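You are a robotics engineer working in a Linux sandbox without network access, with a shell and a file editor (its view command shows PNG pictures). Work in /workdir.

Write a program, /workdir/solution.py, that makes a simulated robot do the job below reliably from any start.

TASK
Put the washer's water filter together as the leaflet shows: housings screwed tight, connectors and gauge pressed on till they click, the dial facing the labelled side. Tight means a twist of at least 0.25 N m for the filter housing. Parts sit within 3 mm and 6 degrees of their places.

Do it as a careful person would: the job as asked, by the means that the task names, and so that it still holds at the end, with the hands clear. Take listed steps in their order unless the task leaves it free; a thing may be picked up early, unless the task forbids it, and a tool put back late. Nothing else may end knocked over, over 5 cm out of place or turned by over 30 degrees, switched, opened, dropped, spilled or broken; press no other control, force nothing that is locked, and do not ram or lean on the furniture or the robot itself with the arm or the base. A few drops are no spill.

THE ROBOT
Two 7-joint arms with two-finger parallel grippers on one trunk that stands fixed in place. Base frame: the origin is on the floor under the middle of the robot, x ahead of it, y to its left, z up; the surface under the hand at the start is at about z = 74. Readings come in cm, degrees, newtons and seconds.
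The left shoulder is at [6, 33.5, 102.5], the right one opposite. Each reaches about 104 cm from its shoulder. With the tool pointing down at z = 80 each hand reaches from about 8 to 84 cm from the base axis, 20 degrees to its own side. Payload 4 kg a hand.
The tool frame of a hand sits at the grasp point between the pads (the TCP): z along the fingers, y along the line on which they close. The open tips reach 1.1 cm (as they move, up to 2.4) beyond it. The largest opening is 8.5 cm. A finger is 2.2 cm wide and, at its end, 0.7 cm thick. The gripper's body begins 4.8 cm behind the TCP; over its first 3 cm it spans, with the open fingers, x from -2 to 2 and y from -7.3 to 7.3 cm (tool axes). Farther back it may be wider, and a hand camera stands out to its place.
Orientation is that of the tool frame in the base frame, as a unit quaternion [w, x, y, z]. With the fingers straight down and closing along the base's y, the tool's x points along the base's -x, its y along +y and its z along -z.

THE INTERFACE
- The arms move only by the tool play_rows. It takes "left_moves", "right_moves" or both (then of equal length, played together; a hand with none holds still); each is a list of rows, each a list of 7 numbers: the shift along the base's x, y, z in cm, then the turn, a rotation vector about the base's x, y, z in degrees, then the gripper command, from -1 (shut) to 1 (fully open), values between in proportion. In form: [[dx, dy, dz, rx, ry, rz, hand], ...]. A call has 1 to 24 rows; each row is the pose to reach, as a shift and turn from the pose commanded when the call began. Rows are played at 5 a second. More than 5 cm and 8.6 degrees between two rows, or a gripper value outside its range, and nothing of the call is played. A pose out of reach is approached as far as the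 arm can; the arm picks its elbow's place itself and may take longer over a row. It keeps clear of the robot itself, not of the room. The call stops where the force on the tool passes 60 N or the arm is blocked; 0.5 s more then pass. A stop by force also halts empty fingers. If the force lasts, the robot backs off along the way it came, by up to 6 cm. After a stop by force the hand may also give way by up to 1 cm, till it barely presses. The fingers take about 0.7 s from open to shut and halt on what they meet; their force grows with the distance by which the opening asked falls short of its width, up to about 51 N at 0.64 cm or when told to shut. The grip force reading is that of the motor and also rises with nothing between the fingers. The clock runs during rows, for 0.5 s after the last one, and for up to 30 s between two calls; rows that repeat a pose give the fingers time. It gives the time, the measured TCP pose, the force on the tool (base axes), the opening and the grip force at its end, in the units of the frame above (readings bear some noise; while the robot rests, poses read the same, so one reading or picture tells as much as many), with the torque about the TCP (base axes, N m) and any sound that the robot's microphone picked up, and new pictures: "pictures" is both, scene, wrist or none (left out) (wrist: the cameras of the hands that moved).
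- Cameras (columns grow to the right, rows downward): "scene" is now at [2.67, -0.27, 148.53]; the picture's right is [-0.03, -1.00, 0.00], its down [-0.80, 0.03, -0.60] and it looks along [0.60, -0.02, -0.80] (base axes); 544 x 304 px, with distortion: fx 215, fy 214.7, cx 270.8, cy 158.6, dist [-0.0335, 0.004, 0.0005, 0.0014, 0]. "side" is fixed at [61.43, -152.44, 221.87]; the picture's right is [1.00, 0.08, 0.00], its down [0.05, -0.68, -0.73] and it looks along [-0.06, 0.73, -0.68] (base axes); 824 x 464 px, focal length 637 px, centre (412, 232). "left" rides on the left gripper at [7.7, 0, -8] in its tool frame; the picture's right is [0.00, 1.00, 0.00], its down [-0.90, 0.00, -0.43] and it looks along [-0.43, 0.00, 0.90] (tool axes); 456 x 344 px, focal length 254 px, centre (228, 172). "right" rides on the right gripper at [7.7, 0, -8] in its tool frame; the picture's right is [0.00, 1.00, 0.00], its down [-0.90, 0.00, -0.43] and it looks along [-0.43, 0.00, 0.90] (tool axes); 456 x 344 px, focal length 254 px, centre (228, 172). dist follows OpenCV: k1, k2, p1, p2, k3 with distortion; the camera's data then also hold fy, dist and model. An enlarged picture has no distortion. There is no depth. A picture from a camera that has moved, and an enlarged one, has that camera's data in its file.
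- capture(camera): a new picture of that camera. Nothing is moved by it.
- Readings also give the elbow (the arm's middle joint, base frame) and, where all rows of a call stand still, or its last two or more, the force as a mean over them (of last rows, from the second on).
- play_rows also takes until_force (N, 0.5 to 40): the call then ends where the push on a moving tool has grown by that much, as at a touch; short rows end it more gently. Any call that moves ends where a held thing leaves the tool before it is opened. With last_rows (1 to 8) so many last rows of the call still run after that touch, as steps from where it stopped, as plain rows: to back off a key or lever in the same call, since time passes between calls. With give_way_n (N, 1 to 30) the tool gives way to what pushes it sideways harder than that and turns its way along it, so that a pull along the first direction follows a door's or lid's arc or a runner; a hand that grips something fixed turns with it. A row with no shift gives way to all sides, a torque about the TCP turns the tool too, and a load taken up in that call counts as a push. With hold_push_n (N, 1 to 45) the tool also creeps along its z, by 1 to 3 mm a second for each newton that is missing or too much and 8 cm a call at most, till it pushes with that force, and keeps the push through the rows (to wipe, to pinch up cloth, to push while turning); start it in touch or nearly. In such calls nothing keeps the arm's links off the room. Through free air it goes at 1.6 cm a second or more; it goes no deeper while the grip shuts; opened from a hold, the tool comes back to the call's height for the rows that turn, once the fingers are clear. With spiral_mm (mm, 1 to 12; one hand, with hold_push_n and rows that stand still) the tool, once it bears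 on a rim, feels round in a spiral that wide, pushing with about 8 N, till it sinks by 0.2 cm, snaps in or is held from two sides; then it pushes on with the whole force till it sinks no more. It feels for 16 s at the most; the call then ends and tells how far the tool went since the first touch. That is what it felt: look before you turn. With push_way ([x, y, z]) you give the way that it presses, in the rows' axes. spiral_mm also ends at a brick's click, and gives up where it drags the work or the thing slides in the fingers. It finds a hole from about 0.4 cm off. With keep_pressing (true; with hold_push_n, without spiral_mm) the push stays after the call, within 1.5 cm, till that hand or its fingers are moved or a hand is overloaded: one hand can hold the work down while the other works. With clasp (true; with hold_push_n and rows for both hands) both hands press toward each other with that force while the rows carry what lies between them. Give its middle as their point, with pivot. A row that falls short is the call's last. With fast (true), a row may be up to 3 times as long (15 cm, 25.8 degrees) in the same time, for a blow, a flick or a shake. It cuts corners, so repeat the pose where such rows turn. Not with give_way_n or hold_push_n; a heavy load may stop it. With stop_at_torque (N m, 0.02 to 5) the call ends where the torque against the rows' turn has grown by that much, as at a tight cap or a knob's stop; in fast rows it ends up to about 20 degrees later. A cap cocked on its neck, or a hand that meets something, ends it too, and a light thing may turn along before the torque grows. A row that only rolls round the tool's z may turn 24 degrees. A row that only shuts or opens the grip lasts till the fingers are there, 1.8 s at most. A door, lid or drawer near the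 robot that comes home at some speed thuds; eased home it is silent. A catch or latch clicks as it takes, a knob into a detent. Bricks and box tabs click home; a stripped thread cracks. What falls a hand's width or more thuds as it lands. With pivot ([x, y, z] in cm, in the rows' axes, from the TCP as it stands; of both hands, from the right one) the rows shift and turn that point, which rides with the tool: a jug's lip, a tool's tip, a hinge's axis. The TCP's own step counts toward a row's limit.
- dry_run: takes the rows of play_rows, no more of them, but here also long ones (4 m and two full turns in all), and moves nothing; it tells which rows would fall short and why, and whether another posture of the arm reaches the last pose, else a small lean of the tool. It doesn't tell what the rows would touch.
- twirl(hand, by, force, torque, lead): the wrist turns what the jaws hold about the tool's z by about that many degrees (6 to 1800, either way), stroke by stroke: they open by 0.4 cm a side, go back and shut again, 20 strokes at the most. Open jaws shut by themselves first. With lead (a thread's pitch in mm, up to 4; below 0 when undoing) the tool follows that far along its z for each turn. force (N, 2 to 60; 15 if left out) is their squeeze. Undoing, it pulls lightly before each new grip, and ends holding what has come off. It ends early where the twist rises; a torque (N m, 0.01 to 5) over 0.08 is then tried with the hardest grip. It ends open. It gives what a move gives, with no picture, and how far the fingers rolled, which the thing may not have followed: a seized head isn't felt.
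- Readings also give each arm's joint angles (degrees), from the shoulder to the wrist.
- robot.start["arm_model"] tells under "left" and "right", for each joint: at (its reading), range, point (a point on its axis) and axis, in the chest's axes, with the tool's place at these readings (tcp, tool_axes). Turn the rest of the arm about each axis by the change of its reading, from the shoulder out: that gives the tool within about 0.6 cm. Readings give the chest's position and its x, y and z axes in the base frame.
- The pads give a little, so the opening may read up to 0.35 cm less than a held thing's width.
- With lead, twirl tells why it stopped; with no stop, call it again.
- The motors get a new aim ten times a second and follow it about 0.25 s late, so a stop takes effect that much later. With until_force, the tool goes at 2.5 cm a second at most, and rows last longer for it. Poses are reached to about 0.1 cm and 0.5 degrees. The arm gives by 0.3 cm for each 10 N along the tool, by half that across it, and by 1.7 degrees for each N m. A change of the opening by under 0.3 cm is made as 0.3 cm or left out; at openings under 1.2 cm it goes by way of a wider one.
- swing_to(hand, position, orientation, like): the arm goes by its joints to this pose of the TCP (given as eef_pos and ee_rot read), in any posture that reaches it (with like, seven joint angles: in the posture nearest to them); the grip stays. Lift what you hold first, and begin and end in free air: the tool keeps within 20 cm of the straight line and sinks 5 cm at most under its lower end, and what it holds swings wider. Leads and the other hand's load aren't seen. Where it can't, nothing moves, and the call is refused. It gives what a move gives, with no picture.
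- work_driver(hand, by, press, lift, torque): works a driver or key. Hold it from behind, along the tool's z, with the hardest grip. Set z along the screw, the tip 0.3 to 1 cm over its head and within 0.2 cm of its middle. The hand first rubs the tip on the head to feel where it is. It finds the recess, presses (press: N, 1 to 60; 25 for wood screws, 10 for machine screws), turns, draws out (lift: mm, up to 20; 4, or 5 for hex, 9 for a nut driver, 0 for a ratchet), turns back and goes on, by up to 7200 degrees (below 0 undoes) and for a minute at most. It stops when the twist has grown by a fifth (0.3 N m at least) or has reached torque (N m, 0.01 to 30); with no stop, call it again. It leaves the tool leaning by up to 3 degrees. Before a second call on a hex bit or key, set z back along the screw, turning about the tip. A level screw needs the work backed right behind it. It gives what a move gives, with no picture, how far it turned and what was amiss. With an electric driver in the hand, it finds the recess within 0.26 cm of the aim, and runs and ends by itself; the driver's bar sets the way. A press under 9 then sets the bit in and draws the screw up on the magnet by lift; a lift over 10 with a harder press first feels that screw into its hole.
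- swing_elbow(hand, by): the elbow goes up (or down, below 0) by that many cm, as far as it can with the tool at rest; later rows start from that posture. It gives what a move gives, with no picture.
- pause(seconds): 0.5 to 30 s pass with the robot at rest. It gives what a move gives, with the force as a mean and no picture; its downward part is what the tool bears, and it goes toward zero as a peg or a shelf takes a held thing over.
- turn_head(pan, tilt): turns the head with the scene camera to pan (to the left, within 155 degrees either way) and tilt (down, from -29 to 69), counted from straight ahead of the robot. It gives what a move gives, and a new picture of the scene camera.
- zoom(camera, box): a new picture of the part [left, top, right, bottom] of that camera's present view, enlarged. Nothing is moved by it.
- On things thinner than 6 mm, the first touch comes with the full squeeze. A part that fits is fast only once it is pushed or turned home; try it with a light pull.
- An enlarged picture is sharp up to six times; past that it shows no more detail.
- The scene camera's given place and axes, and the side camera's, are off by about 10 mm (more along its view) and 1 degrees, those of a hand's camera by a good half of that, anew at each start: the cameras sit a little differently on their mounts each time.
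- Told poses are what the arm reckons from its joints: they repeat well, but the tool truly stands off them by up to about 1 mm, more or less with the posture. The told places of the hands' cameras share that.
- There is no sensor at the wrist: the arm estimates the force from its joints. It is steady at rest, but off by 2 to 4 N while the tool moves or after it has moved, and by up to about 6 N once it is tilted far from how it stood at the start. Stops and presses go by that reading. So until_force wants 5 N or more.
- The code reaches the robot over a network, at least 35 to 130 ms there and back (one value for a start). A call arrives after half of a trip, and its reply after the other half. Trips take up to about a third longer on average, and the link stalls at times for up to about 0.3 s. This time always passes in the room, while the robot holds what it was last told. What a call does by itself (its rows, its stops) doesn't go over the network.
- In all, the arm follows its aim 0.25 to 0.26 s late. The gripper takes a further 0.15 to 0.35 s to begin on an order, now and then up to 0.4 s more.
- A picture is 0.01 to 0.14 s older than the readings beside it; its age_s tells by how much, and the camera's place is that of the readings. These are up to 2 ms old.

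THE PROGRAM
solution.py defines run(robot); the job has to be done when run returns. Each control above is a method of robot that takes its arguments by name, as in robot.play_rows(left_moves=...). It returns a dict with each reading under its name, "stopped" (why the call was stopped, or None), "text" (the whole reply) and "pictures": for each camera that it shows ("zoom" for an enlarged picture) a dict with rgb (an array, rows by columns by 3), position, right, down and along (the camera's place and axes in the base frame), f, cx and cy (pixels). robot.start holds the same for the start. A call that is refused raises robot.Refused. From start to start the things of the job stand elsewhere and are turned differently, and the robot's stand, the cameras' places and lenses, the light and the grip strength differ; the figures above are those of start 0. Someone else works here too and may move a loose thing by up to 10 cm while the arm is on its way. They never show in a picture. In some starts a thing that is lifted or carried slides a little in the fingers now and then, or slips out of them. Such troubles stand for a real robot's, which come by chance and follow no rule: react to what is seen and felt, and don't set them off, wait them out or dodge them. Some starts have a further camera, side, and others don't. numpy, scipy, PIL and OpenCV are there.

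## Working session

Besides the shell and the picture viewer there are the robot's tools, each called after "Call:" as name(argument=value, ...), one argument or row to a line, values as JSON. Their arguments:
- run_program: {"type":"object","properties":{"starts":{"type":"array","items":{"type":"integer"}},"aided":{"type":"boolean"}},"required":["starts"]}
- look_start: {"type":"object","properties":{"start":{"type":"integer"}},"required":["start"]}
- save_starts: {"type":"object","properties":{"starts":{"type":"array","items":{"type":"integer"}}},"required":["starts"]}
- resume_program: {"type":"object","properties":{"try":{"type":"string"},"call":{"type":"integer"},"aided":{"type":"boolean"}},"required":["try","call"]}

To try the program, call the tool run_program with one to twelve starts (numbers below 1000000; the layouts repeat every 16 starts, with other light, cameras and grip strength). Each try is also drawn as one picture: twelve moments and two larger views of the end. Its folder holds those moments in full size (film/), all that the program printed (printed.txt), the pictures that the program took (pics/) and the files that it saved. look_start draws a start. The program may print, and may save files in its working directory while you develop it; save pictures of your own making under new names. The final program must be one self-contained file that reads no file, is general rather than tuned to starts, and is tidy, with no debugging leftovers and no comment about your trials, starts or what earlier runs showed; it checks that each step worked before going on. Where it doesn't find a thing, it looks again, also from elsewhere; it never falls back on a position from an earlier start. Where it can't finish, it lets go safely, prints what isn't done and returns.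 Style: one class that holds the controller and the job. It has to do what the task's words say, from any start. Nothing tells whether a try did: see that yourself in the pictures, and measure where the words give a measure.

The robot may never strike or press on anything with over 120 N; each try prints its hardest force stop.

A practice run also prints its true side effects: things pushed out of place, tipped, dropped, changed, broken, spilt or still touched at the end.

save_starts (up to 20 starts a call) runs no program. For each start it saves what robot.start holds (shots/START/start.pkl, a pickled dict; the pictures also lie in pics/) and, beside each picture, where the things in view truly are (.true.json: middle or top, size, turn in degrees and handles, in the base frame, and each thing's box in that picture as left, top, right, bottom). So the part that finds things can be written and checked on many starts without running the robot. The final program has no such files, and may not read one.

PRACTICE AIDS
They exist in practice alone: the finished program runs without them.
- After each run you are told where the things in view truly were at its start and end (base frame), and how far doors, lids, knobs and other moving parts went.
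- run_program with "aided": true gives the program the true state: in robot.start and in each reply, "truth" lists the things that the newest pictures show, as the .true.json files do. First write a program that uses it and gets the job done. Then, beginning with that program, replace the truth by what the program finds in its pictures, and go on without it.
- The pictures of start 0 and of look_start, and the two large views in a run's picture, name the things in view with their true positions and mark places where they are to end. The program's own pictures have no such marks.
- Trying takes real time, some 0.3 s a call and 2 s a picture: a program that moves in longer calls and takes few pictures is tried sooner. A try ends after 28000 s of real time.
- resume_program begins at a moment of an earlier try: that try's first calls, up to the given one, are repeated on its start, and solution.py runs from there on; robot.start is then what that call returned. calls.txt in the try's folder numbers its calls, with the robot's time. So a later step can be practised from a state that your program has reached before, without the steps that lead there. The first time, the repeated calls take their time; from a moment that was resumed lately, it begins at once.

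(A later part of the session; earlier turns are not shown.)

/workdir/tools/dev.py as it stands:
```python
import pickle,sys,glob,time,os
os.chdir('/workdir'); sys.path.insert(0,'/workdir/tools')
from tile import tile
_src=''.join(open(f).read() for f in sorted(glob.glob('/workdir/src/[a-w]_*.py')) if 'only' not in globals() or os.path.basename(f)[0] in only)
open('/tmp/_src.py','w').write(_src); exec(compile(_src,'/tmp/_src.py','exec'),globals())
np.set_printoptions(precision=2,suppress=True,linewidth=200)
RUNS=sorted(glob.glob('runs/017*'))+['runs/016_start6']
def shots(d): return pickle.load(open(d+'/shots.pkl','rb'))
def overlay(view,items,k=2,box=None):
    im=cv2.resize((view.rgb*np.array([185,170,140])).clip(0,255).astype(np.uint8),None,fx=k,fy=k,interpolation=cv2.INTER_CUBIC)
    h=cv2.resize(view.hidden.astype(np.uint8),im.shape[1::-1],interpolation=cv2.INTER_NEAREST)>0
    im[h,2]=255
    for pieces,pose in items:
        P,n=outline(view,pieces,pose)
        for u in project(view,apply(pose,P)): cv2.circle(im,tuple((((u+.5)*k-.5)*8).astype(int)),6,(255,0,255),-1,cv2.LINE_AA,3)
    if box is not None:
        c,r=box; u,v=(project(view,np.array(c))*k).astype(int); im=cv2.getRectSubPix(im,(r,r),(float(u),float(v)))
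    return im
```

```bash
cd /workdir && cat src/d_motion.py src/e_look.py
```

```text
# -------------------------------------------------------------------------------------- job

GAP = .45               # between each open finger and the part
TOUCH = 8.0             # N
PRESS = 45.0            # N
TIGHT = .6              # N m, well over the least that counts as tight
PITCH = 2.5             # mm for each turn of a housing
REGRASP = 15.0          # the effort that setting a part down on the way is worth
GAZES = [(0, 50), (12, 54), (-12, 46)]


class FilterAssembler:
    """Drives the robot and does the job. A step that goes wrong raises RuntimeError."""

    def __init__(self, robot):
        self.robot = robot
        self.state = dict(robot.start)
        self.opening = {hand: FULL_OPENING for hand in SIDES}
        self.mount_error = {camera: np.eye(4) for camera in (*SIDES, 'head')}
        self.table = TABLE
        self.gaze = GAZES[0]
        self.manifold = make_thing('manifold', FIXTURES, MANIFOLD[2], turn('z', np.arange(-12, 13, 3)))
        self.leaflet = make_thing('leaflet', LEAFLET, LEAFLET[0], turn('z', np.arange(-24, 25, 3)))
        self.parts = parts_in_order()
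        self.load = None
        self.clicked = False

    def known(self, but=None):
        return [thing for thing in (self.manifold, self.leaflet, *self.parts)
                if thing.pose is not None and thing is not but]

    # ------------------------------------------------------------------------------ moving

    def call(self, control, **arguments):
        try:
            reply = getattr(self.robot, control)(**arguments)
        except self.robot.Refused as refusal:
            raise RuntimeError(f'{control} was refused: {refusal}') from refusal
        self.state.update(reply)
        self.clicked |= re.search(r'heard:.*(snap|click)', reply['text']) is not None
        if self.load and self.state[f'{self.load.hand}_width'] < self.load.width * .6:
            part, self.load = self.load.part, None
            raise RuntimeError(f'the {part.name} slipped out of the fingers')
        return reply

    def pose(self, hand):
        w, x, y, z = self.state[f'{hand}_ee_rot']
        pose = shift(*self.state[f'{hand}_eef_pos'])
        pose[:3, :3] = Rotation.from_quat([x, y, z, w]).as_matrix()
        return pose

    def joints(self, hand):
        return np.array(self.state[f'{hand}_joint angles'])

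    def play(self, hand, steps, **options):
        """Plays rows of shifts and turns with the present opening; returns why they stopped."""
        command = 2 * self.opening[hand] / FULL_OPENING - 1
        rows = [[*map(float, step), float(command)] for step in steps]
        return self.call('play_rows', **{f'{hand}_moves': rows}, pictures='none', **options)['stopped']

    def move(self, hand, *waypoints):
        """Runs through the waypoints as fast as rows may."""
        rows, last, before = [], self.pose(hand), self.pose(hand)
        for waypoint in waypoints:
            for pose in line(before, waypoint, 1 + int(8 * row_share(before, waypoint))):
                if row_share(last, pose) > 1:
                    rows.append(before)
                    last = before
                before = pose
        rows.append(before)
        while rows:
            start = self.pose(hand)
            rows[:1] = line(start, rows[0], 1 + int(row_share(start, rows[0]) / 1.02))
            count = next((k for k, row in enumerate(rows[:24]) if length(step_between(start, row)[3:]) > 165), 24)
            stopped = self.play(hand, [step_between(start, row) for row in rows[:count]])
            if stopped:
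                raise RuntimeError(stopped)
            del rows[:count]

    def feel(self, hand, goal, stride=.5):
        """Goes straight toward the goal till it touches twice at one place; gives the distance left."""
        left = np.inf
        for _ in range(5):
            step = step_between(self.pose(hand), goal)
            count = int(np.clip(max(length(step[:3]) / stride, length(step[3:]) / 4), 1, 23)) + 1
            stopped = self.play(hand, np.linspace(0, 1, count + 1)[1:, None] * step, until_force=TOUCH)
            before, left = left, length(goal[:3, 3] - self.pose(hand)[:3, 3])
            if not stopped or left < .4 or left > before - .2:
                break
        return left

    def push_down(self, hand, force):
        """Presses the load down, feeling round for its hole."""
        self.play(hand, np.zeros((4, 6)), hold_push_n=force, spiral_mm=4, push_way=[0, 0, -1])

    def grip(self, hand, opening):
        self.opening[hand] = float(np.clip(opening, 0, FULL_OPENING))
        self.play(hand, [np.zeros(6)])
        return self.state[f'{hand}_width']

    def reached(self, hand, goal):
        miss = step_between(self.pose(hand), goal)
        return length(miss[:3]) < .5 and length(miss[3:]) < 2

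    def cramped(self, hand, goal):
        """Tells whether the elbow has wandered so far that the arm could not work at the goal."""
        up, out = elbow_axes(hand, wrist_offset(hand, self.pose(hand)))
        elbow = self.state[f'{hand}_elbow'] - shoulder(hand)
        swivel = np.degrees(np.arctan2(elbow @ out, elbow @ up))
        joints = joints_for(hand, goal @ shift(z=np.array([0, 8])), swivel)
        spare = np.minimum(joints - JOINT_LOW, JOINT_HIGH - joints).min()
        return abs(swivel - SWIVEL) > (30 if spare > 10 else 10) or self.joints(hand)[[1, 5]].min() < 0

    def swing(self, hand, goal, spheres):
        """Swings the arm into its planned posture, high over the goal since the tool strays on the way."""
        raised = within_reach(hand, shift(z=np.arange(0, 25, 3)) @ goal)
        wide = spheres + (0, 0, 0, 4)
        room = np.minimum(clearance(raised, wide, self.known()), lowest(raised, wide) - self.table - 3)
        safe = raised[np.minimum(room, 1).argmax()]
        self.move(hand, safe)
        x, y, z, w = Rotation.from_matrix(safe[:3, :3]).as_quat()
        self.call('swing_to', hand=hand, position=safe[:3, 3].tolist(), orientation=[w, x, y, z],
                  like=joints_for(hand, safe).tolist())

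    def route(self, hand, goal, spheres):
        """The lowest way over everything to a pose above the goal, found by blending the joints."""
        start, things = self.pose(hand), self.known()
        if row_share(start, goal) < 1:
            return [start]
        middle = pose_for(hand, np.linspace(*joints_for(hand, np.stack([start, goal])), 30))
        at_ends = np.repeat(np.minimum(clearance(np.stack([start, goal]), spheres, things), 1.5), 8)
        best = None
        for level in self.table + np.arange(9.5, 34, 2):
            high = within_reach(hand, shift(z=np.maximum(level - lowest(middle, spheres), 0)) @ middle)
            ramps = np.array(line(start, high[0], 8) + line(goal, high[-1], 8))
            room = min(clearance(high, spheres, things).min() - 2.2,
                       (clearance(ramps, spheres, things) - at_ends + .3).min())
            if best is None or room > best[0] + .1:
                best = room, high
            if room >= 0:
                break
        if best[0] < -1.7:
            raise RuntimeError(f'the {hand} hand has no free way')
        return best[1]

    def travel(self, hand, goal, opening=None):
        """Takes the hand through free air to the goal, setting the opening on the way."""
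        for other in SIDES.keys() - {hand}:
            if self.pose(other)[1, 3] * SIDES[other] < 55 and goal[1, 3] * SIDES[hand] < 58:
                self.park(other)
        spheres = hand_spheres(self.state[f'{hand}_width'])
        if opening is not None:
            self.opening[hand] = min(opening, FULL_OPENING)
            spheres = np.vstack([spheres, hand_spheres(self.opening[hand])])
        if self.load and self.load.hand == hand:
            points = apply(np.linalg.inv(self.load.pose), self.load.part.points[::6])
            spheres = np.vstack([spheres, np.insert(points, 3, 0, -1)])
        for again in (False, True):
            way = self.route(hand, goal, spheres)
            self.move(hand, *way)
            if again or self.cramped(hand, goal) or not self.reached(hand, way[-1]):
                self.swing(hand, way[-1], spheres)
            self.move(hand, way[-1], goal)
            if self.reached(hand, goal):
                return
        raise RuntimeError(f'the {hand} arm falls short')

    def park(self, hand):
        goal = shift(36, 60 * SIDES[hand], 104) @ pointing_down(100 * SIDES[hand])
        if row_share(self.pose(hand), goal) > .5:
            self.travel(hand, goal)

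    # ----------------------------------------------------------------------------- looking

    def look(self, hand):
        """A view of the hand's camera, with the fingers masked."""
        picture = self.call('capture', camera=hand)['pictures'][hand]
        own = [SimpleNamespace(pieces=fingers(self.state[f'{hand}_width']), pose=self.pose(hand))]
        carried = [SimpleNamespace(pieces=self.load.part.pieces, pose=self.load_pose())] if self.load else []
        view = make_view(picture, camera_pose(picture) @ self.mount_error[hand], own + carried + self.known())
        view.hidden = cover(view, own)
        return view

    def look_from(self, hand, point, yaw, lean, distance):
        """A view of the point; the yaw is mirrored for the right hand."""
        camera_at = -LENS[:3, 3] - distance * LENS[:3, 2]
        goal = shift(*point) @ pointing_down(yaw * SIDES[hand], lean) @ shift(*camera_at)
        self.travel(hand, within_reach(hand, goal, 4), FULL_OPENING)
        self.call('pause', seconds=.5)
        return self.look(hand)

    def overview(self):
        """A sharp view of the whole table and one that takes in the leaflet, by the head camera."""
        for hand in SIDES:
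            self.park(hand)
        whole = self.call('turn_head', pan=self.gaze[0], tilt=self.gaze[1])['pictures']['scene']
        boxes = [(left, top, left + .63, top + .355) for top in (-.26, .075) for left in (-.9, -.315, .27)]
        views = []
        for box in (*boxes, (-.7, -.55, .7, .24)):
            box = np.reshape(box, (2, 2)) * whole['f'] + (whole['cx'], whole['cy'])
            box = box.clip(0, whole['rgb'].shape[1::-1]).ravel().tolist()
            picture = self.call('zoom', camera='scene', box=box)['pictures']['zoom']
            views.append(make_view(picture, camera_pose(picture) @ self.mount_error['head'], self.known()))
        return mosaic(views[:-1]), views[-1]

    def find(self, view, wanted, expected=None, least=LIKENESS):
        """The likeliest pose of a resting thing in the view, or None."""
        leads = [(pixel, self.table) for pixel in blobs(view, wanted, self.known())]
        if expected is not None:
            leads.insert(0, (project(view, place(expected, wanted.key.middle)), lowest(expected, wanted.points)))
        keys, best = place(wanted.rests, wanted.key.middle), (least, None)
        for pixel, level in leads:
            for span in (wanted.key.size / 2 + 1, wanted.key.size / 4 + .5):
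                poses = shift(*(on_level(view, pixel, level + keys[:, 2:]) - keys).T) @ wanted.rests
                likeness, pose = search(view, wanted.pieces, poses, span)
                pixel = project(view, place(pose, wanted.key.middle))
            if likeness > least * .7:
                merit, pose = self.refine(view, wanted, pose)
                if expected is not None and length(place(pose - expected, wanted.middle)) < 1.5:
                    merit += .15
                if merit > best[0]:
                    best = merit, pose
            if best[0] > SURE_LIKENESS:
                break
        return best[1]

    def refine(self, view, wanted, pose):
        """Sets a roughly known pose on the table or on the fixture under it; gives its likeness and exact pose."""
        fixtures = [] if self.manifold.pose is None else [self.manifold]
        for level in self.table + LEDGES:
            flat = set_on(view, wanted, pose, level)
            frame = shift(*place(flat, wanted.middle))
            flat = fit(view, wanted.pieces, flat, frame, (1, 1, .02, .2, .2, 10), max(.4, wanted.key.size / 12))
            gap = clearance(flat, wanted.points, fixtures)
            if gap > -.24:
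                break
        best = rating(view, wanted.pieces, flat), flat
        if gap < .8:
            askew = fit(view, wanted.pieces, flat, frame, (1, 1, .4, 15, 15, 15))
            if lowest(askew, wanted.points) < self.table + .4:
                askew = set_on(view, wanted, askew, self.table)
            likeness = rating(view, wanted.pieces, askew)
            if likeness > best[0] + .03:
                best = likeness, askew
        return best

    def posts(self):
        """The spigots and ports, whose colours the parts share."""
        return SimpleNamespace(pieces=MANIFOLD[6:], pose=self.manifold.pose)

    def spot_parts(self, view):
        """Looks for the parts whose places are unknown; the plainly seen ones then mask what they hide."""
        view = masked(view, [self.posts(), *(part for part in self.parts if part.pose is not None)])
        for least in (SURE_LIKENESS, LIKENESS):
            for part in self.parts:
                if part.pose is None:
                    part.pose = self.find(view, part, least=least)
                    view = view if part.pose is None else masked(view, [part])
        for kind in ('ring', 'housing'):
            alike = [part for part in self.parts if part.kind == kind and not part.seated]
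            poses = sorted((part.pose for part in alike), key=lambda pose: np.inf if pose is None else -pose[1, 3])
            for part, pose in zip(alike, poses):
                part.pose = pose

    def take_stock(self, table_view, leaflet_view):
        """Finds the leaflet and every loose part anew."""
        for loose in (self.leaflet, *(part for part in self.parts if not part.seated)):
            loose.pose = None
        self.leaflet.pose = self.find(leaflet_view, self.leaflet)
        self.spot_parts(table_view)

    def search_for(self, part):
        """Looks for a lost part with the head, then with the hands all over the table."""
        self.take_stock(*self.overview())
        for hand, side in SIDES.items():
            for x, y, yaw in ((45, 8, 170), (62, 10, 170), (76, 8, 60), (78, 34, 20), (60, 40, 100), (42, 36, 170)):
                if part.pose is None:
                    self.spot_parts(self.look_from(hand, (x, y * side, self.table), yaw, 0, 38))
        if part.pose is None:
            raise RuntimeError(f'the {part.name} is not to be seen')

    def sight_manifold(self, view, pose):
        """The manifold's pose as this camera would have it, from one that is right within a few mm."""
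        frame = shift(*on_level(view, view.centre, self.table + 3))
        pose = fit(view, MANIFOLD[2:], pose, frame, (1, 1, 1, .5, .05, .5), .7)
        return fit(view, FIXTURES, pose, frame, np.ones(6), .35)

    def calibrate_hand(self, hand):
        """Finds how the hand's camera really sits, from views of the manifold; gives the manifold's pose."""
        views, sightings, manifold = [], {}, self.manifold.pose
        for y, yaw, lean in ((13, 178, 0), (-3, 100, -20), (9, 20, 0)):
            self.mount_error[hand] = np.eye(4)
            views.append(self.look_from(hand, place(manifold, (0, y * SIDES[hand] - 2, 3)), yaw, lean, 27))
        error, told = np.eye(4), [view.camera for view in views]
        for k in 2 * list(range(len(views))):
            views[k].camera = told[k] @ error
            if k not in sightings:
                heights = np.zeros(1) if sightings else np.arange(-2.5, 2.6, .5)
                manifold = search(views[k], MANIFOLD, shift(z=heights) @ manifold, 3.5)[1]
            sightings[k] = told[k], told[k] @ np.linalg.inv(views[k].camera) @ self.sight_manifold(views[k], manifold)
            error, manifold, misfit = calibrate(list(sightings.values()))
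        if misfit > .25:
            raise RuntimeError(f'the views of the {hand} camera do not agree')
        self.mount_error[hand] = error
        return manifold

    def survey(self):
        """Finds the manifold, sets all cameras right by it, and takes stock of the table."""
        self.manifold.pose = None
        for hand in SIDES:
            if self.cramped(hand, self.pose(hand)):
                self.swing(hand, self.pose(hand), hand_spheres(FULL_OPENING))
        views = self.overview()
        rough = self.find(views[0], self.manifold)
        if rough is None:
            raise RuntimeError('the manifold is not to be seen')
        self.manifold.pose = rough
        self.take_stock(*views)
        self.manifold.pose = line(*(self.calibrate_hand(hand) for hand in ('right', 'left')), 2)[0]
        self.table = self.manifold.pose[2, 3]
        correction = self.manifold.pose @ np.linalg.inv(self.sight_manifold(views[0], rough))
        self.mount_error['head'] = (self.mount_error['head'] @ np.linalg.inv(views[0].camera)
                                    @ correction @ views[0].camera)
        for view in views:
            view.camera = correction @ view.camera
        self.take_stock(*views)

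    def locate(self, hand, part):
        """Measures a resting part anew from close by; its pose becomes None if it has gone."""
        view = self.look(hand)
        expected, part.pose = part.pose, None
        others = [other for other in self.parts if other.pose is not None]
        hiding = in_front_of(view, others, place(expected, part.middle))
        part.pose = self.find(masked(view, [self.posts(), *hiding]), part, expected)
        if (part.kind == 'strainer' and part.pose is not None and 45 < tilt(part.pose) < 135
                and part.pose[:3, 2] @ expected[:3, 2] < -.7):
            part.pose = part.pose @ shift(z=part.height) @ turn('x', 180)

    def load_pose(self):
        return self.pose(self.load.hand) @ np.linalg.inv(self.load.pose)

    def measure_load(self):
        """Sees how the load sits in the fingers, where it may have slid or swung; gives the view."""
        view, tool, part = self.look(self.load.hand), self.pose(self.load.hand), self.load.part
        held = np.linalg.inv(self.load.pose)
        guesses = [tool @ held]
        for drop in (0, .5, 1, 1.5):
            swung = shift(z=-drop) @ tool @ turn('y', np.arange(-42, 43, 6)) @ held
            guesses += [swung[7], search(view, part.pieces, swung, .4)[1]]
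        fits = [fit(view, part.pieces, guess, tool, (.3, .05, .3, .3, 5, .3), .25) for guess in guesses[1:]]
        merits = [agreement(view, part.pieces, pose) - .2 * min(np.abs(apply(pose - guesses[0], part.points)).max(), .5)
                  for pose in fits]
        self.load.pose = np.linalg.inv(fits[np.argmax(merits)]) @ tool
        return view

    def seat_seen(self, view, part):
        """The part's seat as it shows in a hand's view, which spares the arm's own small errors."""
        carried = SimpleNamespace(pieces=part.pieces, pose=self.load_pose())
        view = masked(view, [carried, *(other for other in self.parts if other.pose is not None)])
        seat = self.manifold.pose @ part.seat
        return fit(view, MANIFOLD[2:], self.manifold.pose, seat, (.1, .1, .01, .01, .01, .01), .25) @ part.seat

    def look_at_seat(self, part):
        """A view of the part's seat from the labelled side."""
        middle = place(self.manifold.pose @ part.seat, part.middle)
        return self.look_from(self.hand_for(part), middle, 0, 20, 21 if part.kind == 'gauge' else 26)

    def inspect(self, view, part):
        """The part's pose if the view shows it in or just over its seat, or else None."""
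        seat = self.manifold.pose @ part.seat
        beside = [other for other in self.parts if other.pose is not None and abs(other.pose[1, 3] - seat[1, 3]) > 1]
        boss = [SimpleNamespace(pieces=[post(2.2, 1.6, 1.65, None)], pose=seat)] * (part.kind == 'ring')
        view = masked(view, in_front_of(view, beside, seat[:3, 3]) + boss)
        guesses = shift(z=np.arange(0, 1.7, .4))[:, None] @ seat @ (SPINS if part.kind == 'gauge' else SPINS[:1])
        fits = [fit(view, part.pieces, guess, shift(*guess[:3, 3]), (.08, .08, .15, 1, 1, 10), .25)
                for guess in guesses.reshape(-1, 4, 4)]
        pose = max(fits, key=lambda pose: agreement(view, part.pieces, pose) - pose[2, 3] / 20)
        return pose if rating(view, part.pieces, pose) > LIKENESS + .04 else None
```

```bash
cd /workdir && cat src/f_plan.py src/g_job.py src/x_dev.py
```

```text
    # ---------------------------------------------------------------------------- planning

    def effort(self, hand, part, hold, poses):
        """How awkward a hold is at each of the part's poses; infinite where the hand can't do it."""
        tools = poses @ hold.pose
        efforts = np.full(tools.shape[:-2], np.inf)
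        spheres = np.vstack([hand_spheres(hold.width + 2 * GAP), hand_spheres(hold.width)])
        able = lowest(tools, spheres) > self.table + .02
        if able.any():
            tools = tools[able]
            way = np.stack([tools, tools @ shift(z=-2), tools @ shift(z=-5), shift(z=3) @ tools, standoff(hand, tools)])
            spare = slack(hand, way[[0, 2, 3, 4]]).min(0)
            room = np.full(len(tools), -1.0)
            room[spare > 0] = clearance(way[:, spare > 0], spheres, self.known(part)).min(0)
            across = np.maximum(-25 - wrist_offset(hand, tools)[:, 1] * SIDES[hand], 0)
            awkward = (np.maximum(25 - spare, 0) ** 2 / 40 + 14 * np.maximum(1 - room, 0) ** 2
                       + (180 - tilt(tools)) / 15 + across / 5)
            efforts[able] = np.where(room > .02, awkward, np.inf)
        return efforts

    def efforts(self, part, poses, spins):
        """The effort of the best spin, for each pose, hand and hold."""
        table = [[self.effort(hand, part, hold, poses[:, None] @ spins).min(1) for hold in part.holds] for hand in SIDES]
        return np.moveaxis(table, 2, 0)

    def best_spin(self, hand, part, hold, poses):
        """The one of the part's poses that suits the hold and the arm's present posture best."""
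        way = np.abs(joints_for(hand, poses @ hold.pose) - self.joints(hand)).max(1)
        efforts = self.effort(hand, part, hold, poses) + way / 60
        if np.isinf(efforts.min()):
            raise RuntimeError(f'the {hand} hand has no room with the {part.name}')
        return poses[efforts.argmin()]

    def free_places(self, part):
        """Places on the bare table, those near the part's seat first."""
        x, y = np.meshgrid(np.arange(40, 66, 5), np.arange(-42, 43, 7))
        places = shift(x.ravel(), y.ravel(), self.table)
        ball = np.array([[0, 0, 1, part.half_sides.max() + 1]])
        places = places[clearance(places, ball, self.known(part)) > 2]
        return places[np.argsort(length(places[:, :3, 3] - place(self.manifold.pose, part.seat[:3, 3])))]

    def seat_for_planning(self, part):
        return self.manifold.pose @ shift(z=part.entry - part.seat[2, 3] if part.kind == 'ring' else 0) @ part.seat

    def plan(self, part, only_aside=False):
        """The hand and hold for the part's next move, and where to set it down if it can't go straight to its seat."""
        here = self.efforts(part, part.pose[None], part.spins)[0]
        seat = self.seat_for_planning(part)
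        onward = self.efforts(part, seat[None], SPINS)
        onward[:, :, [not hold.final for hold in part.holds]] = np.inf
        goals, places = [None], self.free_places(part)
        stages = [(places[:12], SPINS)] * part.stands + [((places[:8:2, None] @ part.lying).reshape(-1, 4, 4), part.spins)]
        for count, (poses, spins) in enumerate(stages, 1):
            if (here + onward)[int(only_aside):].min(initial=np.inf) < count * (REGRASP + 8) + 4 or not len(poses):
                break
            there = self.efforts(part, poses, spins)
            detour = length(poses[:, :3, 3] - part.pose[:3, 3]) + length(poses[:, :3, 3] - seat[:3, 3])
            rest = (there + onward.min(0)).min(axis=(1, 2)) + REGRASP + detour / 25
            onward, goals = np.concatenate([onward, there + rest[:, None, None]]), goals + list(poses)
        totals = here + onward
        if only_aside:
            totals[0] = np.inf
        if np.isinf(totals.min()):
            raise RuntimeError(f'no hand can take the {part.name} where it is')
        goal, hand, hold = np.unravel_index(totals.argmin(), totals.shape)
        return list(SIDES)[hand], part.holds[hold], goals[goal]

    # ---------------------------------------------------------------------------- handling

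    def hand_for(self, part):
        """The hand on the side of the part's seat."""
        return 'left' if place(self.manifold.pose, part.seat[:3, 3])[1] > 0 else 'right'

    def take(self, hand, part, hold, grasp):
        """Goes down to the grasp from its standoff and shuts the fingers on the part."""
        if part.kind == 'ring':     # its wall is held only if the tips stand on what it lies on
            self.feel(hand, grasp @ shift(z=-1))
            left = self.feel(hand, grasp @ shift(z=.22), .2)
        else:
            self.move(hand, grasp @ shift(z=-5.5))
            left = self.feel(hand, grasp)
        if left > .45:
            raise RuntimeError(f'the {hand} hand met something on its way to the {part.name}')
        if abs(self.grip(hand, 0) - hold.width) > .4:
            raise RuntimeError(f'the {hand} hand missed the {part.name}')
        in_part = hold.pose @ np.linalg.inv(grasp) @ self.pose(hand)
        self.load, part.pose = SimpleNamespace(hand=hand, part=part, pose=in_part, width=hold.width), None

    def pick(self, hand, part, hold):
        """Takes the part after a close look at it; gives False if it was not where it had been."""
        grasp = self.best_spin(hand, part, hold, part.pose @ part.spins) @ hold.pose
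        self.travel(hand, standoff(hand, grasp), hold.width + 2 * GAP)
        before = place(part.pose, part.middle)
        self.locate(hand, part)
        if (part.pose is None or length(place(part.pose, part.middle) - before) > 1.5
                or np.isinf(self.effort(hand, part, hold, part.pose @ part.spins).min())):
            return False
        grasp = self.best_spin(hand, part, hold, part.pose @ part.spins) @ hold.pose
        if row_share(self.pose(hand), standoff(hand, grasp)) > 1.5:
            self.travel(hand, standoff(hand, grasp))
        self.take(hand, part, hold, grasp)
        self.clicked = False
        self.move(hand, shift(z=2.5) @ self.pose(hand))
        return True

    def take_in_seat(self, part, hold, poses):
        """Takes hold of a part that stands in its seat; gives the hand."""
        hand = self.hand_for(part)
        grasp = self.best_spin(hand, part, hold, poses) @ hold.pose
        self.travel(hand, standoff(hand, grasp), hold.width + 2 * GAP)
        self.take(hand, part, hold, grasp)
        return hand

    def open_hand(self, hand):
        narrow = self.load is not None and self.load.part.kind == 'ring'
        if self.load:
            self.load.part.pose, self.load = self.load_pose(), None
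        self.grip(hand, self.state[f'{hand}_width'] + (.55 if narrow else 2 * GAP))

    def draw_back(self, hand):
        self.move(hand, self.pose(hand) @ shift(z=-4), standoff(hand, self.pose(hand)))

    def let_go(self):
        hand = self.load.hand
        self.open_hand(hand)
        self.draw_back(hand)

    def put_down(self, poses):
        """Sets the load on the table in the handiest of the poses."""
        hand, part = self.load.hand, self.load.part
        goal = self.best_spin(hand, part, self.load, poses)
        self.travel(hand, shift(z=2.5) @ goal @ self.load.pose)
        self.measure_load()
        self.move(hand, shift(z=1) @ goal @ self.load.pose)
        self.feel(hand, shift(z=-.15) @ goal @ self.load.pose, .25)
        self.let_go()

    def put_in(self):
        """Lowers the load into its seat till it rests there."""
        hand, part = self.load.hand, self.load.part
        planned = self.seat_for_planning(part)
        spin = np.linalg.inv(planned) @ self.best_spin(hand, part, self.load, planned @ SPINS)
        above, rest = (shift(z=height - part.seat[2, 3]) for height in (part.entry + 1, part.rest))
        self.travel(hand, shift(z=.5) @ above @ self.manifold.pose @ part.seat @ spin @ self.load.pose)
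        for _ in range(3):
            tool = self.seat_seen(self.measure_load(), part) @ spin @ self.load.pose
            self.move(hand, above @ tool)
            if part.kind == 'ring':
                self.feel(hand, rest @ tool)
                return
            if part.kind == 'housing':
                self.feel(hand, shift(z=1) @ rest @ tool)
            if self.feel(hand, shift(z=-.15) @ rest @ tool, .25) > .4:
                self.push_down(hand, 10)
                self.feel(hand, shift(z=-.15) @ rest @ tool, .25)
            if self.pose(hand)[2, 3] - (rest @ tool)[2, 3] < .7:
                return
            self.move(hand, shift(z=.5) @ above @ tool)
        raise RuntimeError(f'the {part.name} does not go in')

    # --------------------------------------------------------------------------- fastening

    def screw_on(self, hand, part):
        """Screws the housing down till it stands up to the twist twice running."""
        height = self.pose(hand)[2, 3]
        self.open_hand(hand)
        axis = place(self.manifold.pose, part.seat[:3, 3])
        self.move(hand, shift(axis[0], axis[1], height) @ pointing_down(heading(self.pose(hand))))
        for angle, torque in [(1200, TIGHT)] + [(200, TIGHT)] * 3 + [(200, .6 * TIGHT)] * 2:
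            reply = self.call('twirl', hand=hand, by=angle, force=25, torque=torque, lead=PITCH)
            if reply['stopped'] and 'twist' not in reply['stopped']:
                raise RuntimeError(reply['stopped'])
            if reply['stopped'] and reply['fingers rolled'] < 20:
                return
        raise RuntimeError(f'the {part.name} does not get tight')

    def press_on(self, hand, part):
        """Presses the held connector till it clicks."""
        for _ in range(3):
            if not self.clicked:
                self.push_down(hand, PRESS)
        if not self.clicked:
            raise RuntimeError(f'the {part.name} does not click')
        self.open_hand(hand)

    def turn_gauge(self, gauge, yaw):
        """Turns the gauge from the given yaw to none, lifted a little so that it can't latch askew."""
        hold = make_hold(5.3, 0, 1.2, 1.98, at=turn('z', 90))
        ends = shift(*gauge.pose[:3, 3]) @ turn('z', heading(self.manifold.pose) + np.array([[yaw], [0]])) @ FACINGS
        start, end = ends[:, self.effort(self.hand_for(gauge), gauge, hold, ends).sum(0).argmin()]
        hand = self.take_in_seat(gauge, hold, start[None])
        angle = (self.joints(hand)[6] - joints_for(hand, end @ hold.pose)[6]) * SIDES[hand]
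        self.move(hand, *shift(z=.3) @ start @ turn('z', np.linspace(0, angle, 9)[:-1]) @ hold.pose,
                  shift(z=.3) @ end @ hold.pose)
        self.feel(hand, end @ hold.pose)
        self.let_go()

    def press_gauge(self, gauge):
        """Presses on the gauge's top with the shut fingers."""
        hand, hold = self.hand_for(gauge), make_hold(gauge.height, 0, 0, 0, at=turn('z', 90))
        top = self.best_spin(hand, gauge, hold, self.manifold.pose @ gauge.seat @ FACINGS) @ hold.pose
        self.travel(hand, top @ shift(z=-3), 0)
        self.feel(hand, top, .4)
        self.play(hand, np.zeros((10, 6)), hold_push_n=PRESS)
        self.draw_back(hand)

    def set_gauge(self, gauge):
        """Turns the gauge in its port till the dial faces the labelled side, then presses it till it clicks."""
        for looks in range(7):
            view = self.look_at_seat(gauge)
            gauge.pose = self.inspect(view, gauge)
            if gauge.pose is None:
                raise RuntimeError('the gauge is not in its port')
            yaw = (heading(gauge.pose) - heading(self.manifold.pose) + 90) % 180 - 90
            if abs(yaw) < 45 and dial_marks(view, gauge.pose) < .04:
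                yaw += 180
            if abs(yaw) > 7 or not (looks or self.clicked):
                self.turn_gauge(gauge, yaw)
            elif not self.clicked:
                self.press_gauge(gauge)
            else:
                return view
        raise RuntimeError('the gauge is not on as it should be')

    def fasten(self, part):
        """Fastens the part that has been put in its seat, and checks that it is home."""
        if part.kind in ('housing', 'connector') and not self.load:
            self.take_in_seat(part, part.holds[0], part.pose @ SPINS)
        hand = self.load.hand if self.load else None
        if part.kind == 'housing':
            self.screw_on(hand, part)
        elif part.kind == 'connector':
            self.press_on(hand, part)
        elif hand:
            self.open_hand(hand)
        if hand:
            self.draw_back(hand)
        if part.kind == 'gauge':
            view = self.set_gauge(part)
        else:
            view = self.look(hand) if hand else self.look_at_seat(part)
        if not (self.is_home(view, part) or self.is_home(self.look_at_seat(part), part)):
            raise RuntimeError(f'the {part.name} does not sit right')
        part.pose, part.seated = self.manifold.pose @ part.seat, True

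    def is_home(self, view, part):
        pose = self.inspect(view, part)
        return pose is not None and length((pose - self.manifold.pose @ part.seat)[:3, 3]) < .3

    # ---------------------------------------------------------------------------- the steps

    def advance(self, part, only_aside):
        """One move of a part toward its seat, and what fastens it there."""
        if part.pose is None:
            self.search_for(part)
        hand, hold, goal = self.plan(part, only_aside)
        if not self.pick(hand, part, hold):
            return
        if goal is None:
            self.put_in()
            self.fasten(part)
        else:
            self.put_down(goal @ (SPINS if tilt(goal) < 45 else part.spins))

    def free_hands(self):
        """Sets down what is held, unless it is in its seat, and draws back a hand that is low over the table."""
        if self.load:
            hand, part = self.load.hand, self.load.part
            if length((self.load_pose() - self.manifold.pose @ part.seat)[:3, 3]) > 1.7:
                self.move(hand, shift(z=2.5) @ self.pose(hand))
                rests = np.array([np.eye(4)] * part.stands + list(part.lying))
                self.put_down((self.free_places(part)[:6, None, None] @ rests[:, None] @ part.spins).reshape(-1, 4, 4))
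        for hand in SIDES:
            if self.pose(hand)[2, 3] < self.table + 16:
                self.open_hand(hand)
                self.draw_back(hand)

    def take_up_again(self, part):
        """After a mishap, fastens the part if it is in its seat; else it has to be looked for."""
        self.free_hands()
        part.pose = None
        part.pose = self.inspect(self.look_at_seat(part), part)
        if part.pose is not None and (part.kind in ('housing', 'connector', 'gauge')
                                      or (part.pose - self.manifold.pose @ part.seat)[2, 3] < .3):
            self.fasten(part)

    def hemmed_in(self, part):
        """Tells whether a late part lies where the housings will leave no room for a hand."""
        if part.pose is None or part.kind in ('ring', 'cartridge', 'housing'):
            return False
        x, y, _ = place(np.linalg.inv(self.manifold.pose) @ part.pose, part.middle)
        return min(np.hypot(x, y - boss) for boss, _ in BOSSES.values()) < 8.5

    def work_on(self, part, only_aside=False):
        """Fits a part, or only moves it out of a tight spot, looking again after each mishap."""
        mishap = False
        for _ in range(16):
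            try:
                if mishap:
                    self.take_up_again(part)
                else:
                    self.advance(part, only_aside)
                mishap = False
            except RuntimeError as trouble:
                print(f'Looking again, as {trouble}.')
                mishap = True
            if part.seated or only_aside and not mishap and part.pose is not None and not self.hemmed_in(part):
                return
        if not only_aside:
            raise RuntimeError(f'the {part.name} could not be fitted')

    def prepare(self):
        """Surveys the table, with the head turned another way each time that it fails."""
        for self.gaze in GAZES:
            try:
                return self.survey()
            except RuntimeError as trouble:
                print(f'Looking again, as {trouble}.')
        raise RuntimeError('the table could not be surveyed')

    def withdraw(self):
        for _ in range(3):
            try:
                self.free_hands()
                for hand in SIDES:
                    self.park(hand)
                return
            except RuntimeError as trouble:
                print(f'The hands are not clear yet, as {trouble}.')

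    def run(self):
        try:
            self.prepare()
            for part in filter(self.hemmed_in, self.parts):
                self.work_on(part, only_aside=True)
            for part in self.parts:
                self.work_on(part)
        except RuntimeError as trouble:
            print(f'Stopped, as {trouble}.')
        self.withdraw()
        missing = [part.name for part in self.parts if not part.seated]
        print(f'Not fitted: {", ".join(missing)}.' if missing else 'The filter is put together.')


def run(robot):
    FilterAssembler(robot).run()


# ---- development harness (logging only)
import pickle, time, traceback
np.set_printoptions(precision=2, suppress=True, linewidth=200)
_log = open('log.txt', 'w')
def log(*a):
    _log.write(' '.join(str(x) for x in a) + '\n'); _log.flush()
_print = print
def print(*a):
    log('PRINT', *a); _print(*a)

class Dev(FilterAssembler):
    recs = []; ncall = 0; truth = None; pic = None; tag = ''
    def t(self): return f"[{self.ncall} t={self.state['time_s']:.0f}]"
    def call(self, control, **k):
        t = self.state['time_s']; self.ncall += 1
        try: r = super().call(control, **k)
        except RuntimeError as e:
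            log(self.t(), '   CALLFAIL', control, e, self.state.get('stopped')); raise
        if r.get('truth'): self.truth = r['truth']
        if control == 'capture': self.pic = r['pictures'][k['camera']]
        if control == 'twirl': log(self.t(), '   twirl', k['by'], r['fingers rolled'], r['strokes'], r['stopped'])
        if control == 'swing_to': log(self.t(), '   SWING', round(r['time_s'] - t, 1))
        extra = [l for l in r['text'].split('\n') if any(w in l for w in ('reach', 'heard', 'went since', 'short'))]
        if control != 'twirl' and (r.get('stopped') or extra):
            h = k.get('hand') or ('left' if 'left_moves' in k else 'right')
            log(self.t(), '   STOP', (r.get('stopped') or '').split('; the comm')[0].replace('the force on the tool changed by as much as was asked', 'touch')[11:130], extra, 'z', r[h + '_eef_pos'][2], 'F', r[h + '_force'], 'T', r[h + '_wrist_torque'], {a: b for a, b in k.items() if a in ('hold_push_n', 'position')})
        return r
    def miss(self, part, pose):
        if pose is None: return 'NONE'
        c = place(pose, part.middle); word = {'ring': 'ring', 'housing': 'housing'}.get(part.kind, part.name)
        ts = [t for t in self.truth or [] if word in t['name']]
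        txt = f'at {c} tilt {tilt(pose):.0f}'
        if ts:
            t = min(ts, key=lambda t: length(c - t['centre'])); txt += f" err {c - t['centre']} true tilt {t.get('tilt')}"
        return txt
    def look(self, hand):
        v = super().look(hand); tag, self.tag = self.tag, 'other'
        self.recs.append(dict(tag=tag, call=self.ncall, hand=hand, pic=self.pic, tool=self.pose(hand), width=self.state[hand + '_width'], err=self.mount_error[hand],
                              poses=[t.pose for t in (self.manifold, self.leaflet, *self.parts)], truth=self.truth,
                              load=self.load and (self.parts.index(self.load.part) if False else [p is self.load.part for p in self.parts].index(True), self.load.pose)))
        return v
    def calibrate_hand(self, hand):
        self.tag = 'cal'; M = super().calibrate_hand(hand); log(self.t(), 'cal', hand, step_between(np.eye(4), M), step_between(np.eye(4), self.mount_error[hand])); return M
    def take_stock(self, *v):
        super().take_stock(*v); log(self.t(), 'stock: leaflet', None if self.leaflet.pose is None else self.leaflet.pose[:3, 3], 'missing', [p.name for p in self.parts if p.pose is None])
    def plan(self, part, *a):
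        t0 = time.time(); hand, hold, goal = super().plan(part, *a)
        log(self.t(), 'PLAN', part.name, self.miss(part, part.pose)[:40], hand, 'hold', [h is hold for h in part.holds].index(True), 'w', hold.width, 'seat' if goal is None else f'{goal[:3, 3]} tilt {tilt(goal):.0f}', f'{time.time() - t0:.1f}s'); return hand, hold, goal
    def locate(self, hand, part):
        self.tag = 'locate ' + part.name; super().locate(hand, part); log(self.t(), ' locate', self.miss(part, part.pose))
    def take(self, hand, part, hold, grasp):
        try: super().take(hand, part, hold, grasp)
        finally: log(self.t(), ' take w', self.state[hand + '_width'], 'gf', self.state[hand + '_gripper_force'], 'off', step_between(grasp, self.pose(hand)), 'F', self.state[hand + '_force'])
    def measure_load(self):
        self.tag = 'load ' + self.load.part.name; before = self.load_pose(); v = super().measure_load(); now = self.load_pose(); p = self.load.part
        log(self.t(), ' load change', step_between(before, now), self.miss(p, now)[-45:], 'agree', round(agreement(v, p.pieces, now), 2), 'w', self.state[self.load.hand + '_width']); return v
    def seat_seen(self, view, part):
        s = super().seat_seen(view, part); log(self.t(), ' seat', s[:3, 3], (s - self.manifold.pose @ part.seat)[:2, 3]); return s
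    def feel(self, hand, goal, *a):
        left = super().feel(hand, goal, *a)
        if left > .25: log(self.t(), ' feel left', round(left, 2))
        return left
    def inspect(self, view, part):
        self.recs[-1]['tag'] = 'inspect ' + part.name; P = super().inspect(view, part)
        log(self.t(), ' inspect', None if P is None else ((P - self.manifold.pose @ part.seat)[:3, 3], round(agreement(view, part.pieces, P), 2)), self.miss(part, P), *(['yaw', round(heading(P), 1), 'dial', dial_marks(view, P)] if part.kind == 'gauge' and P is not None else [])); return P
    def work_on(self, part, only_aside=False):
        self.troubles = 0; super().work_on(part, only_aside)
    def take_up_again(self, part):
        self.troubles += 1
        if self.troubles > 5: raise ValueError('too many troubles')
        super().take_up_again(part)
def run(robot):
    d = Dev(robot)
    try: d.run()
    except Exception: log(traceback.format_exc()); _print('CRASH')
    log(d.t(), 'end')
    pickle.dump(d.recs, open('recs.pkl', 'wb'))
```

```bash
cd /workdir && ls runs/ | tail -15; grep -n -B14 -A25 "gauge is not in its port" runs/021_start13/log.txt | cut -c1-260 | head -120
```

```text
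019_start7
019_start8
020_start8
021_start0
021_start1
021_start10
021_start13
021_start15
021_start2
021_start3
021_start4
021_start5
021_start6
021_start7
021_start9
148-[434 t=1015]  locate NONE
149-[445 t=1024] stock: leaflet [86.29  2.42 74.17] missing []
150-[445 t=1024] PLAN gauge at [ 60.08 -27.97  74.95] tilt 90 err [- right hold 5 w 4.19 seat 1.6s
151-[448 t=1033]    SWING 2.2
152-[450 t=1034]  locate at [ 60.04 -28.01  74.95] tilt 90 err [-0.06 -0.01 -0.05] true tilt 90
153-[453 t=1040]  take w 4.22 gf 39.6 off [-0.03  0.01 -0.03 -0.19 -0.02  0.  ] F [-0.4, 0.0, 0.0]
154-[458 t=1047]  load change [-0.01  0.25 -0.04 -0.06 -0.14 -0.04] 2] tilt 1 err [-0.    0.12 -0.08] true tilt 0 agree 0.76 w 4.22
155-[458 t=1047]  seat [ 61.1  -17.39  76.74] [ 0.08 -0.17]
156-[460 t=1051]    STOP row 8 (right hand): touch [] z 84.36 F [0.7, -0.8, 0.7] T [0.32, 0.36, 0.2] {}
157-[461 t=1052]    STOP row 4 (right hand): touch [] z 84.36 F [0.0, -0.9, 0.5] T [0.31, 0.31, 0.16] {}
158-[461 t=1052]  feel left 1.54
159-[462 t=1064]    STOP row 4 (right hand): it sank and bears again, or is held from two sides ['the right tool went since the first touch: [0.27, -0.6, -1.59]'] z 82.77 F [1.2, -2.5, 0.7] T [0.48, 0.1, 0.02] {'hold_push_n': 10}
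160-[463 t=1065]  feel left 0.35
161-[470 t=1077]  inspect None NONE
162:PRINT Looking again, as the gauge is not in its port.
163-[476 t=1084]  inspect None NONE
164-[486 t=1090] stock: leaflet [86.29  2.42 74.17] missing ['gauge']
165-[516 t=1137] PLAN gauge at [ 67.32 -23.3   75.39] tilt 73 err [  right hold 70 w 4.19 [ 58.33 -25.1   74.97] tilt 90 5.3s
166-[519 t=1148]  locate at [ 66.94 -23.52  74.95] tilt 90 err [-0.16 -0.22 -0.65] true tilt 69
167-[524 t=1157]  take w 2.01 gf 39.9 off [-0.   -0.02  0.05  0.37 -0.21  0.12] F [-0.4, 0.2, 3.3]
168-PRINT Looking again, as the right hand missed the gauge.
169-[530 t=1165]  inspect None NONE
170-[540 t=1172] stock: leaflet [86.29  2.43 74.17] missing []
171-[540 t=1172] PLAN gauge at [ 68.21 -22.09  75.29] tilt 74 err [  right hold 3 w 4.19 seat 1.6s
172-[544 t=1184]  locate NONE
173-[555 t=1193] stock: leaflet [86.29  2.43 74.17] missing []
174-[555 t=1193] PLAN gauge at [ 68.27 -22.11  75.25] tilt 75 err [  right hold 3 w 4.19 seat 1.6s
175-[559 t=1204]  locate NONE
176-[570 t=1213] stock: leaflet [86.29  2.42 74.17] missing []
177-[570 t=1213] PLAN gauge at [ 68.12 -22.07  75.33] tilt 74 err [  right hold 3 w 4.19 seat 1.6s
178-[573 t=1224]  locate NONE
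179-[584 t=1233] stock: leaflet [86.29  2.42 74.17] missing []
180-[584 t=1233] PLAN gauge at [ 68.07 -22.06  75.37] tilt 74 err [  right hold 6 w 4.19 seat 1.5s
181-[587 t=1243]  locate at [ 68.47 -22.45  74.95] tilt 90 err [ 0.57 -0.45 -0.65] true tilt 69
182-[592 t=1252]  take w 2.01 gf 39.7 off [-0.04  0.    0.   -0.15 -0.05 -0.37] F [-0.5, -0.7, 0.6]
183-PRINT Looking again, as the right hand missed the gauge.
184-[598 t=1260]  inspect None NONE
185-[608 t=1266] stock: leaflet [86.29  2.43 74.17] missing []
186-[608 t=1266] PLAN gauge at [ 67.72 -21.57  76.2 ] tilt 71 err [- right hold 3 w 4.19 seat 1.6s
187-[611 t=1279]    SWING 2.3
```

```bash
cd /workdir && sed -n 135,150p runs/021_start13/log.txt | cut -c1-260; cat tools/rec.py; ls runs/021_start13 runs/021_start13/film; grep -n "^46[0-9]\|^45[0-9]\|^47[0-6]" runs/021_start13/calls.txt | cut -c1-200
```

```text
[390 t=946]  take w 1.29 gf 40.2 off [-0.02 -0.01 -0.05  0.23 -0.02 -0.25] F [0.1, -0.5, 0.5]
[394 t=950]  load change [ 0.02 -0.   -0.04  0.21  0.11  0.  ] 4] tilt 0 err [ 0.1   0.   -0.06] true tilt 0 agree 0.7 w 1.29
[394 t=950]  seat [ 61.05 -12.62  77.49] [ 0.04 -0.01]
[397 t=958]    STOP row 4 (right hand): it sank and bears again, or is held from two sides ['the right tool went since the first touch: [0.02, -0.05, -1.94]', 'heard: snap'] z 83.69 F [-1.9, 0.7, 3.3] T [-0.21, 0.11, 0.0] {'hold_push_n': 45.0}
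[400 t=961]  inspect (array([ 0.04, -0.02, -0.01]), np.float64(0.71)) at [ 61.06 -12.64  80.48] tilt 0 err [ 0.06 -0.04 -0.02] true tilt 0
[400 t=961] PLAN gauge at [ 65.19 -23.49  74.95] tilt 90 err [  right hold 45 w 4.19 [ 60.   -24.65  74.97] tilt 90 6.6s
[403 t=968]  locate at [ 65.35 -24.04  76.15] tilt 90 err [ 0.25 -0.54  1.05] true tilt 86
[406 t=974]  take w 4.15 gf 40.0 off [-0.03  0.01  0.   -0.15 -0.03  0.04] F [0.2, 1.5, 0.0]
[411 t=983]  load change [ 0.35 -0.54 -1.63 -6.5  -5.42  0.01]  tilt 84 err [-0.04 -0.04 -0.07] true tilt 86 agree 0.65 w 4.15
[415 t=988] PLAN gauge at [ 60.04 -28.03  75.05] tilt 90 err [- right hold 7 w 4.19 seat 2.8s
[419 t=998]  locate NONE
[430 t=1006] stock: leaflet [86.29  2.42 74.17] missing []
[430 t=1006] PLAN gauge at [ 60.07 -27.97  74.95] tilt 90 err [- right hold 7 w 4.19 seat 1.6s
[434 t=1015]  locate NONE
[445 t=1024] stock: leaflet [86.29  2.42 74.17] missing []
[445 t=1024] PLAN gauge at [ 60.08 -27.97  74.95] tilt 90 err [- right hold 5 w 4.19 seat 1.6s
only='abcdefg'
exec(open('/workdir/tools/dev.py').read())
parts=parts_in_order()
def truth_of(r,part,c):
    word={'ring':'ring','housing':'housing'}.get(part.kind,part.name)
    ts=[t for t in r['truth'] or [] if word in t['name']]
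    return min(ts,key=lambda t:length(c-t['centre'])) if ts else None
def recs(pat):
    for d in sorted(glob.glob('runs/'+pat)):
        if os.path.exists(d+'/recs.pkl'):
            for r in pickle.load(open(d+'/recs.pkl','rb')):
                r['run']=d[5:]; yield r
class Fake(FilterAssembler):
    def __init__(s,r):
        super().__init__(SimpleNamespace(start={}))
        s.r=r; s.mount_error[r['hand']]=r['err']
        for t,p in zip((s.manifold,s.leaflet,*s.parts),r['poses']): t.pose=p
        s.table=s.manifold.pose[2,3]
        s.state[r['hand']+'_width']=r['width']
        if r['load']: s.load=SimpleNamespace(hand=r['hand'],part=s.parts[r['load'][0]],pose=r['load'][1],width=r['width'])
    def call(s,*a,**k): return {'pictures':{s.r['hand']:s.r['pic']}}
    def pose(s,h): return s.r['tool']
def save(ims,cols,scale=1):
    tile([np.ascontiguousarray(i) for i in ims],'/tmp/o.png',cols,scale)
runs/021_start13:
calls.txt
film
film.png
log.txt
pics
printed.txt
recs.pkl
solution.py

runs/021_start13/film:
00_0s.png
01_50s.png
02_93s.png
03_148s.png
04_232s.png
05_324s.png
06_666s.png
07_928s.png
08_1080s.png
09_1193s.png
10_1266s.png
11_1346s.png
450:450 1034.3 s capture
451:451 1035.3 s play_rows
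452:452 1038.2 s play_rows
453:453 1039.9 s play_rows
454:454 1040.7 s play_rows
455:455 1045.5 s play_rows
456:456 1046.5 s play_rows
457:457 1047.4 s play_rows
458:458 1047.4 s capture
459:459 1048.5 s play_rows
460:460 1050.7 s play_rows
461:461 1052.0 s play_rows
462:462 1063.7 s play_rows
463:463 1064.9 s play_rows
464:464 1066.5 s play_rows
465:465 1067.6 s play_rows
466:466 1072.4 s play_rows
467:467 1075.5 s play_rows
468:468 1076.3 s play_rows
469:469 1077.4 s pause
470:470 1077.4 s capture
471:471 1079.8 s play_rows
472:472 1080.8 s play_rows
473:473 1082.0 s play_rows
474:474 1082.7 s play_rows
475:475 1083.8 s pause
476:476 1083.8 s capture
```

```bash
cd /workdir && for s in 0 1 2 3 4 5 6 7 9 10 13 15; do echo "== $s"; grep -n "PRINT" runs/021_start$s/log.txt | cut -c1-170; done
```

```text
== 0
45:PRINT Looking again, as stopped in row 15 (left hand): the held thing left the tool; the commanded pose is now the measured one.
47:PRINT Looking again, as the housing of the sediment stage slipped out of the fingers.
157:PRINT Looking again, as the gauge slipped out of the fingers.
165:PRINT The filter is put together.
== 1
128:PRINT The filter is put together.
== 2
42:PRINT Looking again, as the carbon cartridge slipped out of the fingers.
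153:PRINT The filter is put together.
== 3
148:PRINT The filter is put together.
== 4
102:PRINT Looking again, as the strainer does not sit right.
173:PRINT The filter is put together.
== 5
106:PRINT Looking again, as the inlet connector does not click.
112:PRINT Looking again, as the inlet connector does not click.
143:PRINT The filter is put together.
== 6
140:PRINT Looking again, as the strainer does not go in.
176:PRINT Looking again, as the outlet connector slipped out of the fingers.
196:PRINT Looking again, as the gauge slipped out of the fingers.
199:PRINT Looking again, as no hand can take the gauge where it is.
202:PRINT Looking again, as no hand can take the gauge where it is.
205:PRINT Looking again, as no hand can take the gauge where it is.
213:PRINT Looking again, as no hand can take the gauge where it is.
216:PRINT Looking again, as no hand can take the gauge where it is.
== 7
19:PRINT Looking again, as stopped in row 2 (left hand): the arm was blocked (hand on something outside); the commanded pose is now the measured one.
149:PRINT Looking again, as the gauge is not in its port.
168:PRINT The filter is put together.
== 9
41:PRINT Looking again, as stopped in row 5 (right hand): the held thing left the tool; the commanded pose is now the measured one.
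43:PRINT Looking again, as the resin cartridge slipped out of the fingers.
71:PRINT Looking again, as the housing of the carbon stage slipped out of the fingers.
105:PRINT Looking again, as the strainer slipped out of the fingers.
124:PRINT Looking again, as the inlet connector slipped out of the fingers.
179:PRINT The filter is put together.
== 10
30:PRINT Looking again, as the sediment cartridge slipped out of the fingers.
44:PRINT Looking again, as no hand can take the carbon cartridge where it is.
51:PRINT Looking again, as no hand can take the carbon cartridge where it is.
66:PRINT Looking again, as no hand can take the carbon cartridge where it is.
71:PRINT Stopped, as the carbon cartridge could not be fitted.
72:PRINT Not fitted: carbon cartridge, resin cartridge, housing of the sediment stage, housing of the carbon stage, housing of the resin stage, strainer, inlet connector,
== 13
58:PRINT Looking again, as the housing of the sediment stage slipped out of the fingers.
162:PRINT Looking again, as the gauge is not in its port.
168:PRINT Looking again, as the right hand missed the gauge.
183:PRINT Looking again, as the right hand missed the gauge.
198:PRINT Stopped, as the gauge could not be fitted.
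199:PRINT Not fitted: gauge.
== 15
138:PRINT The filter is put together.
```

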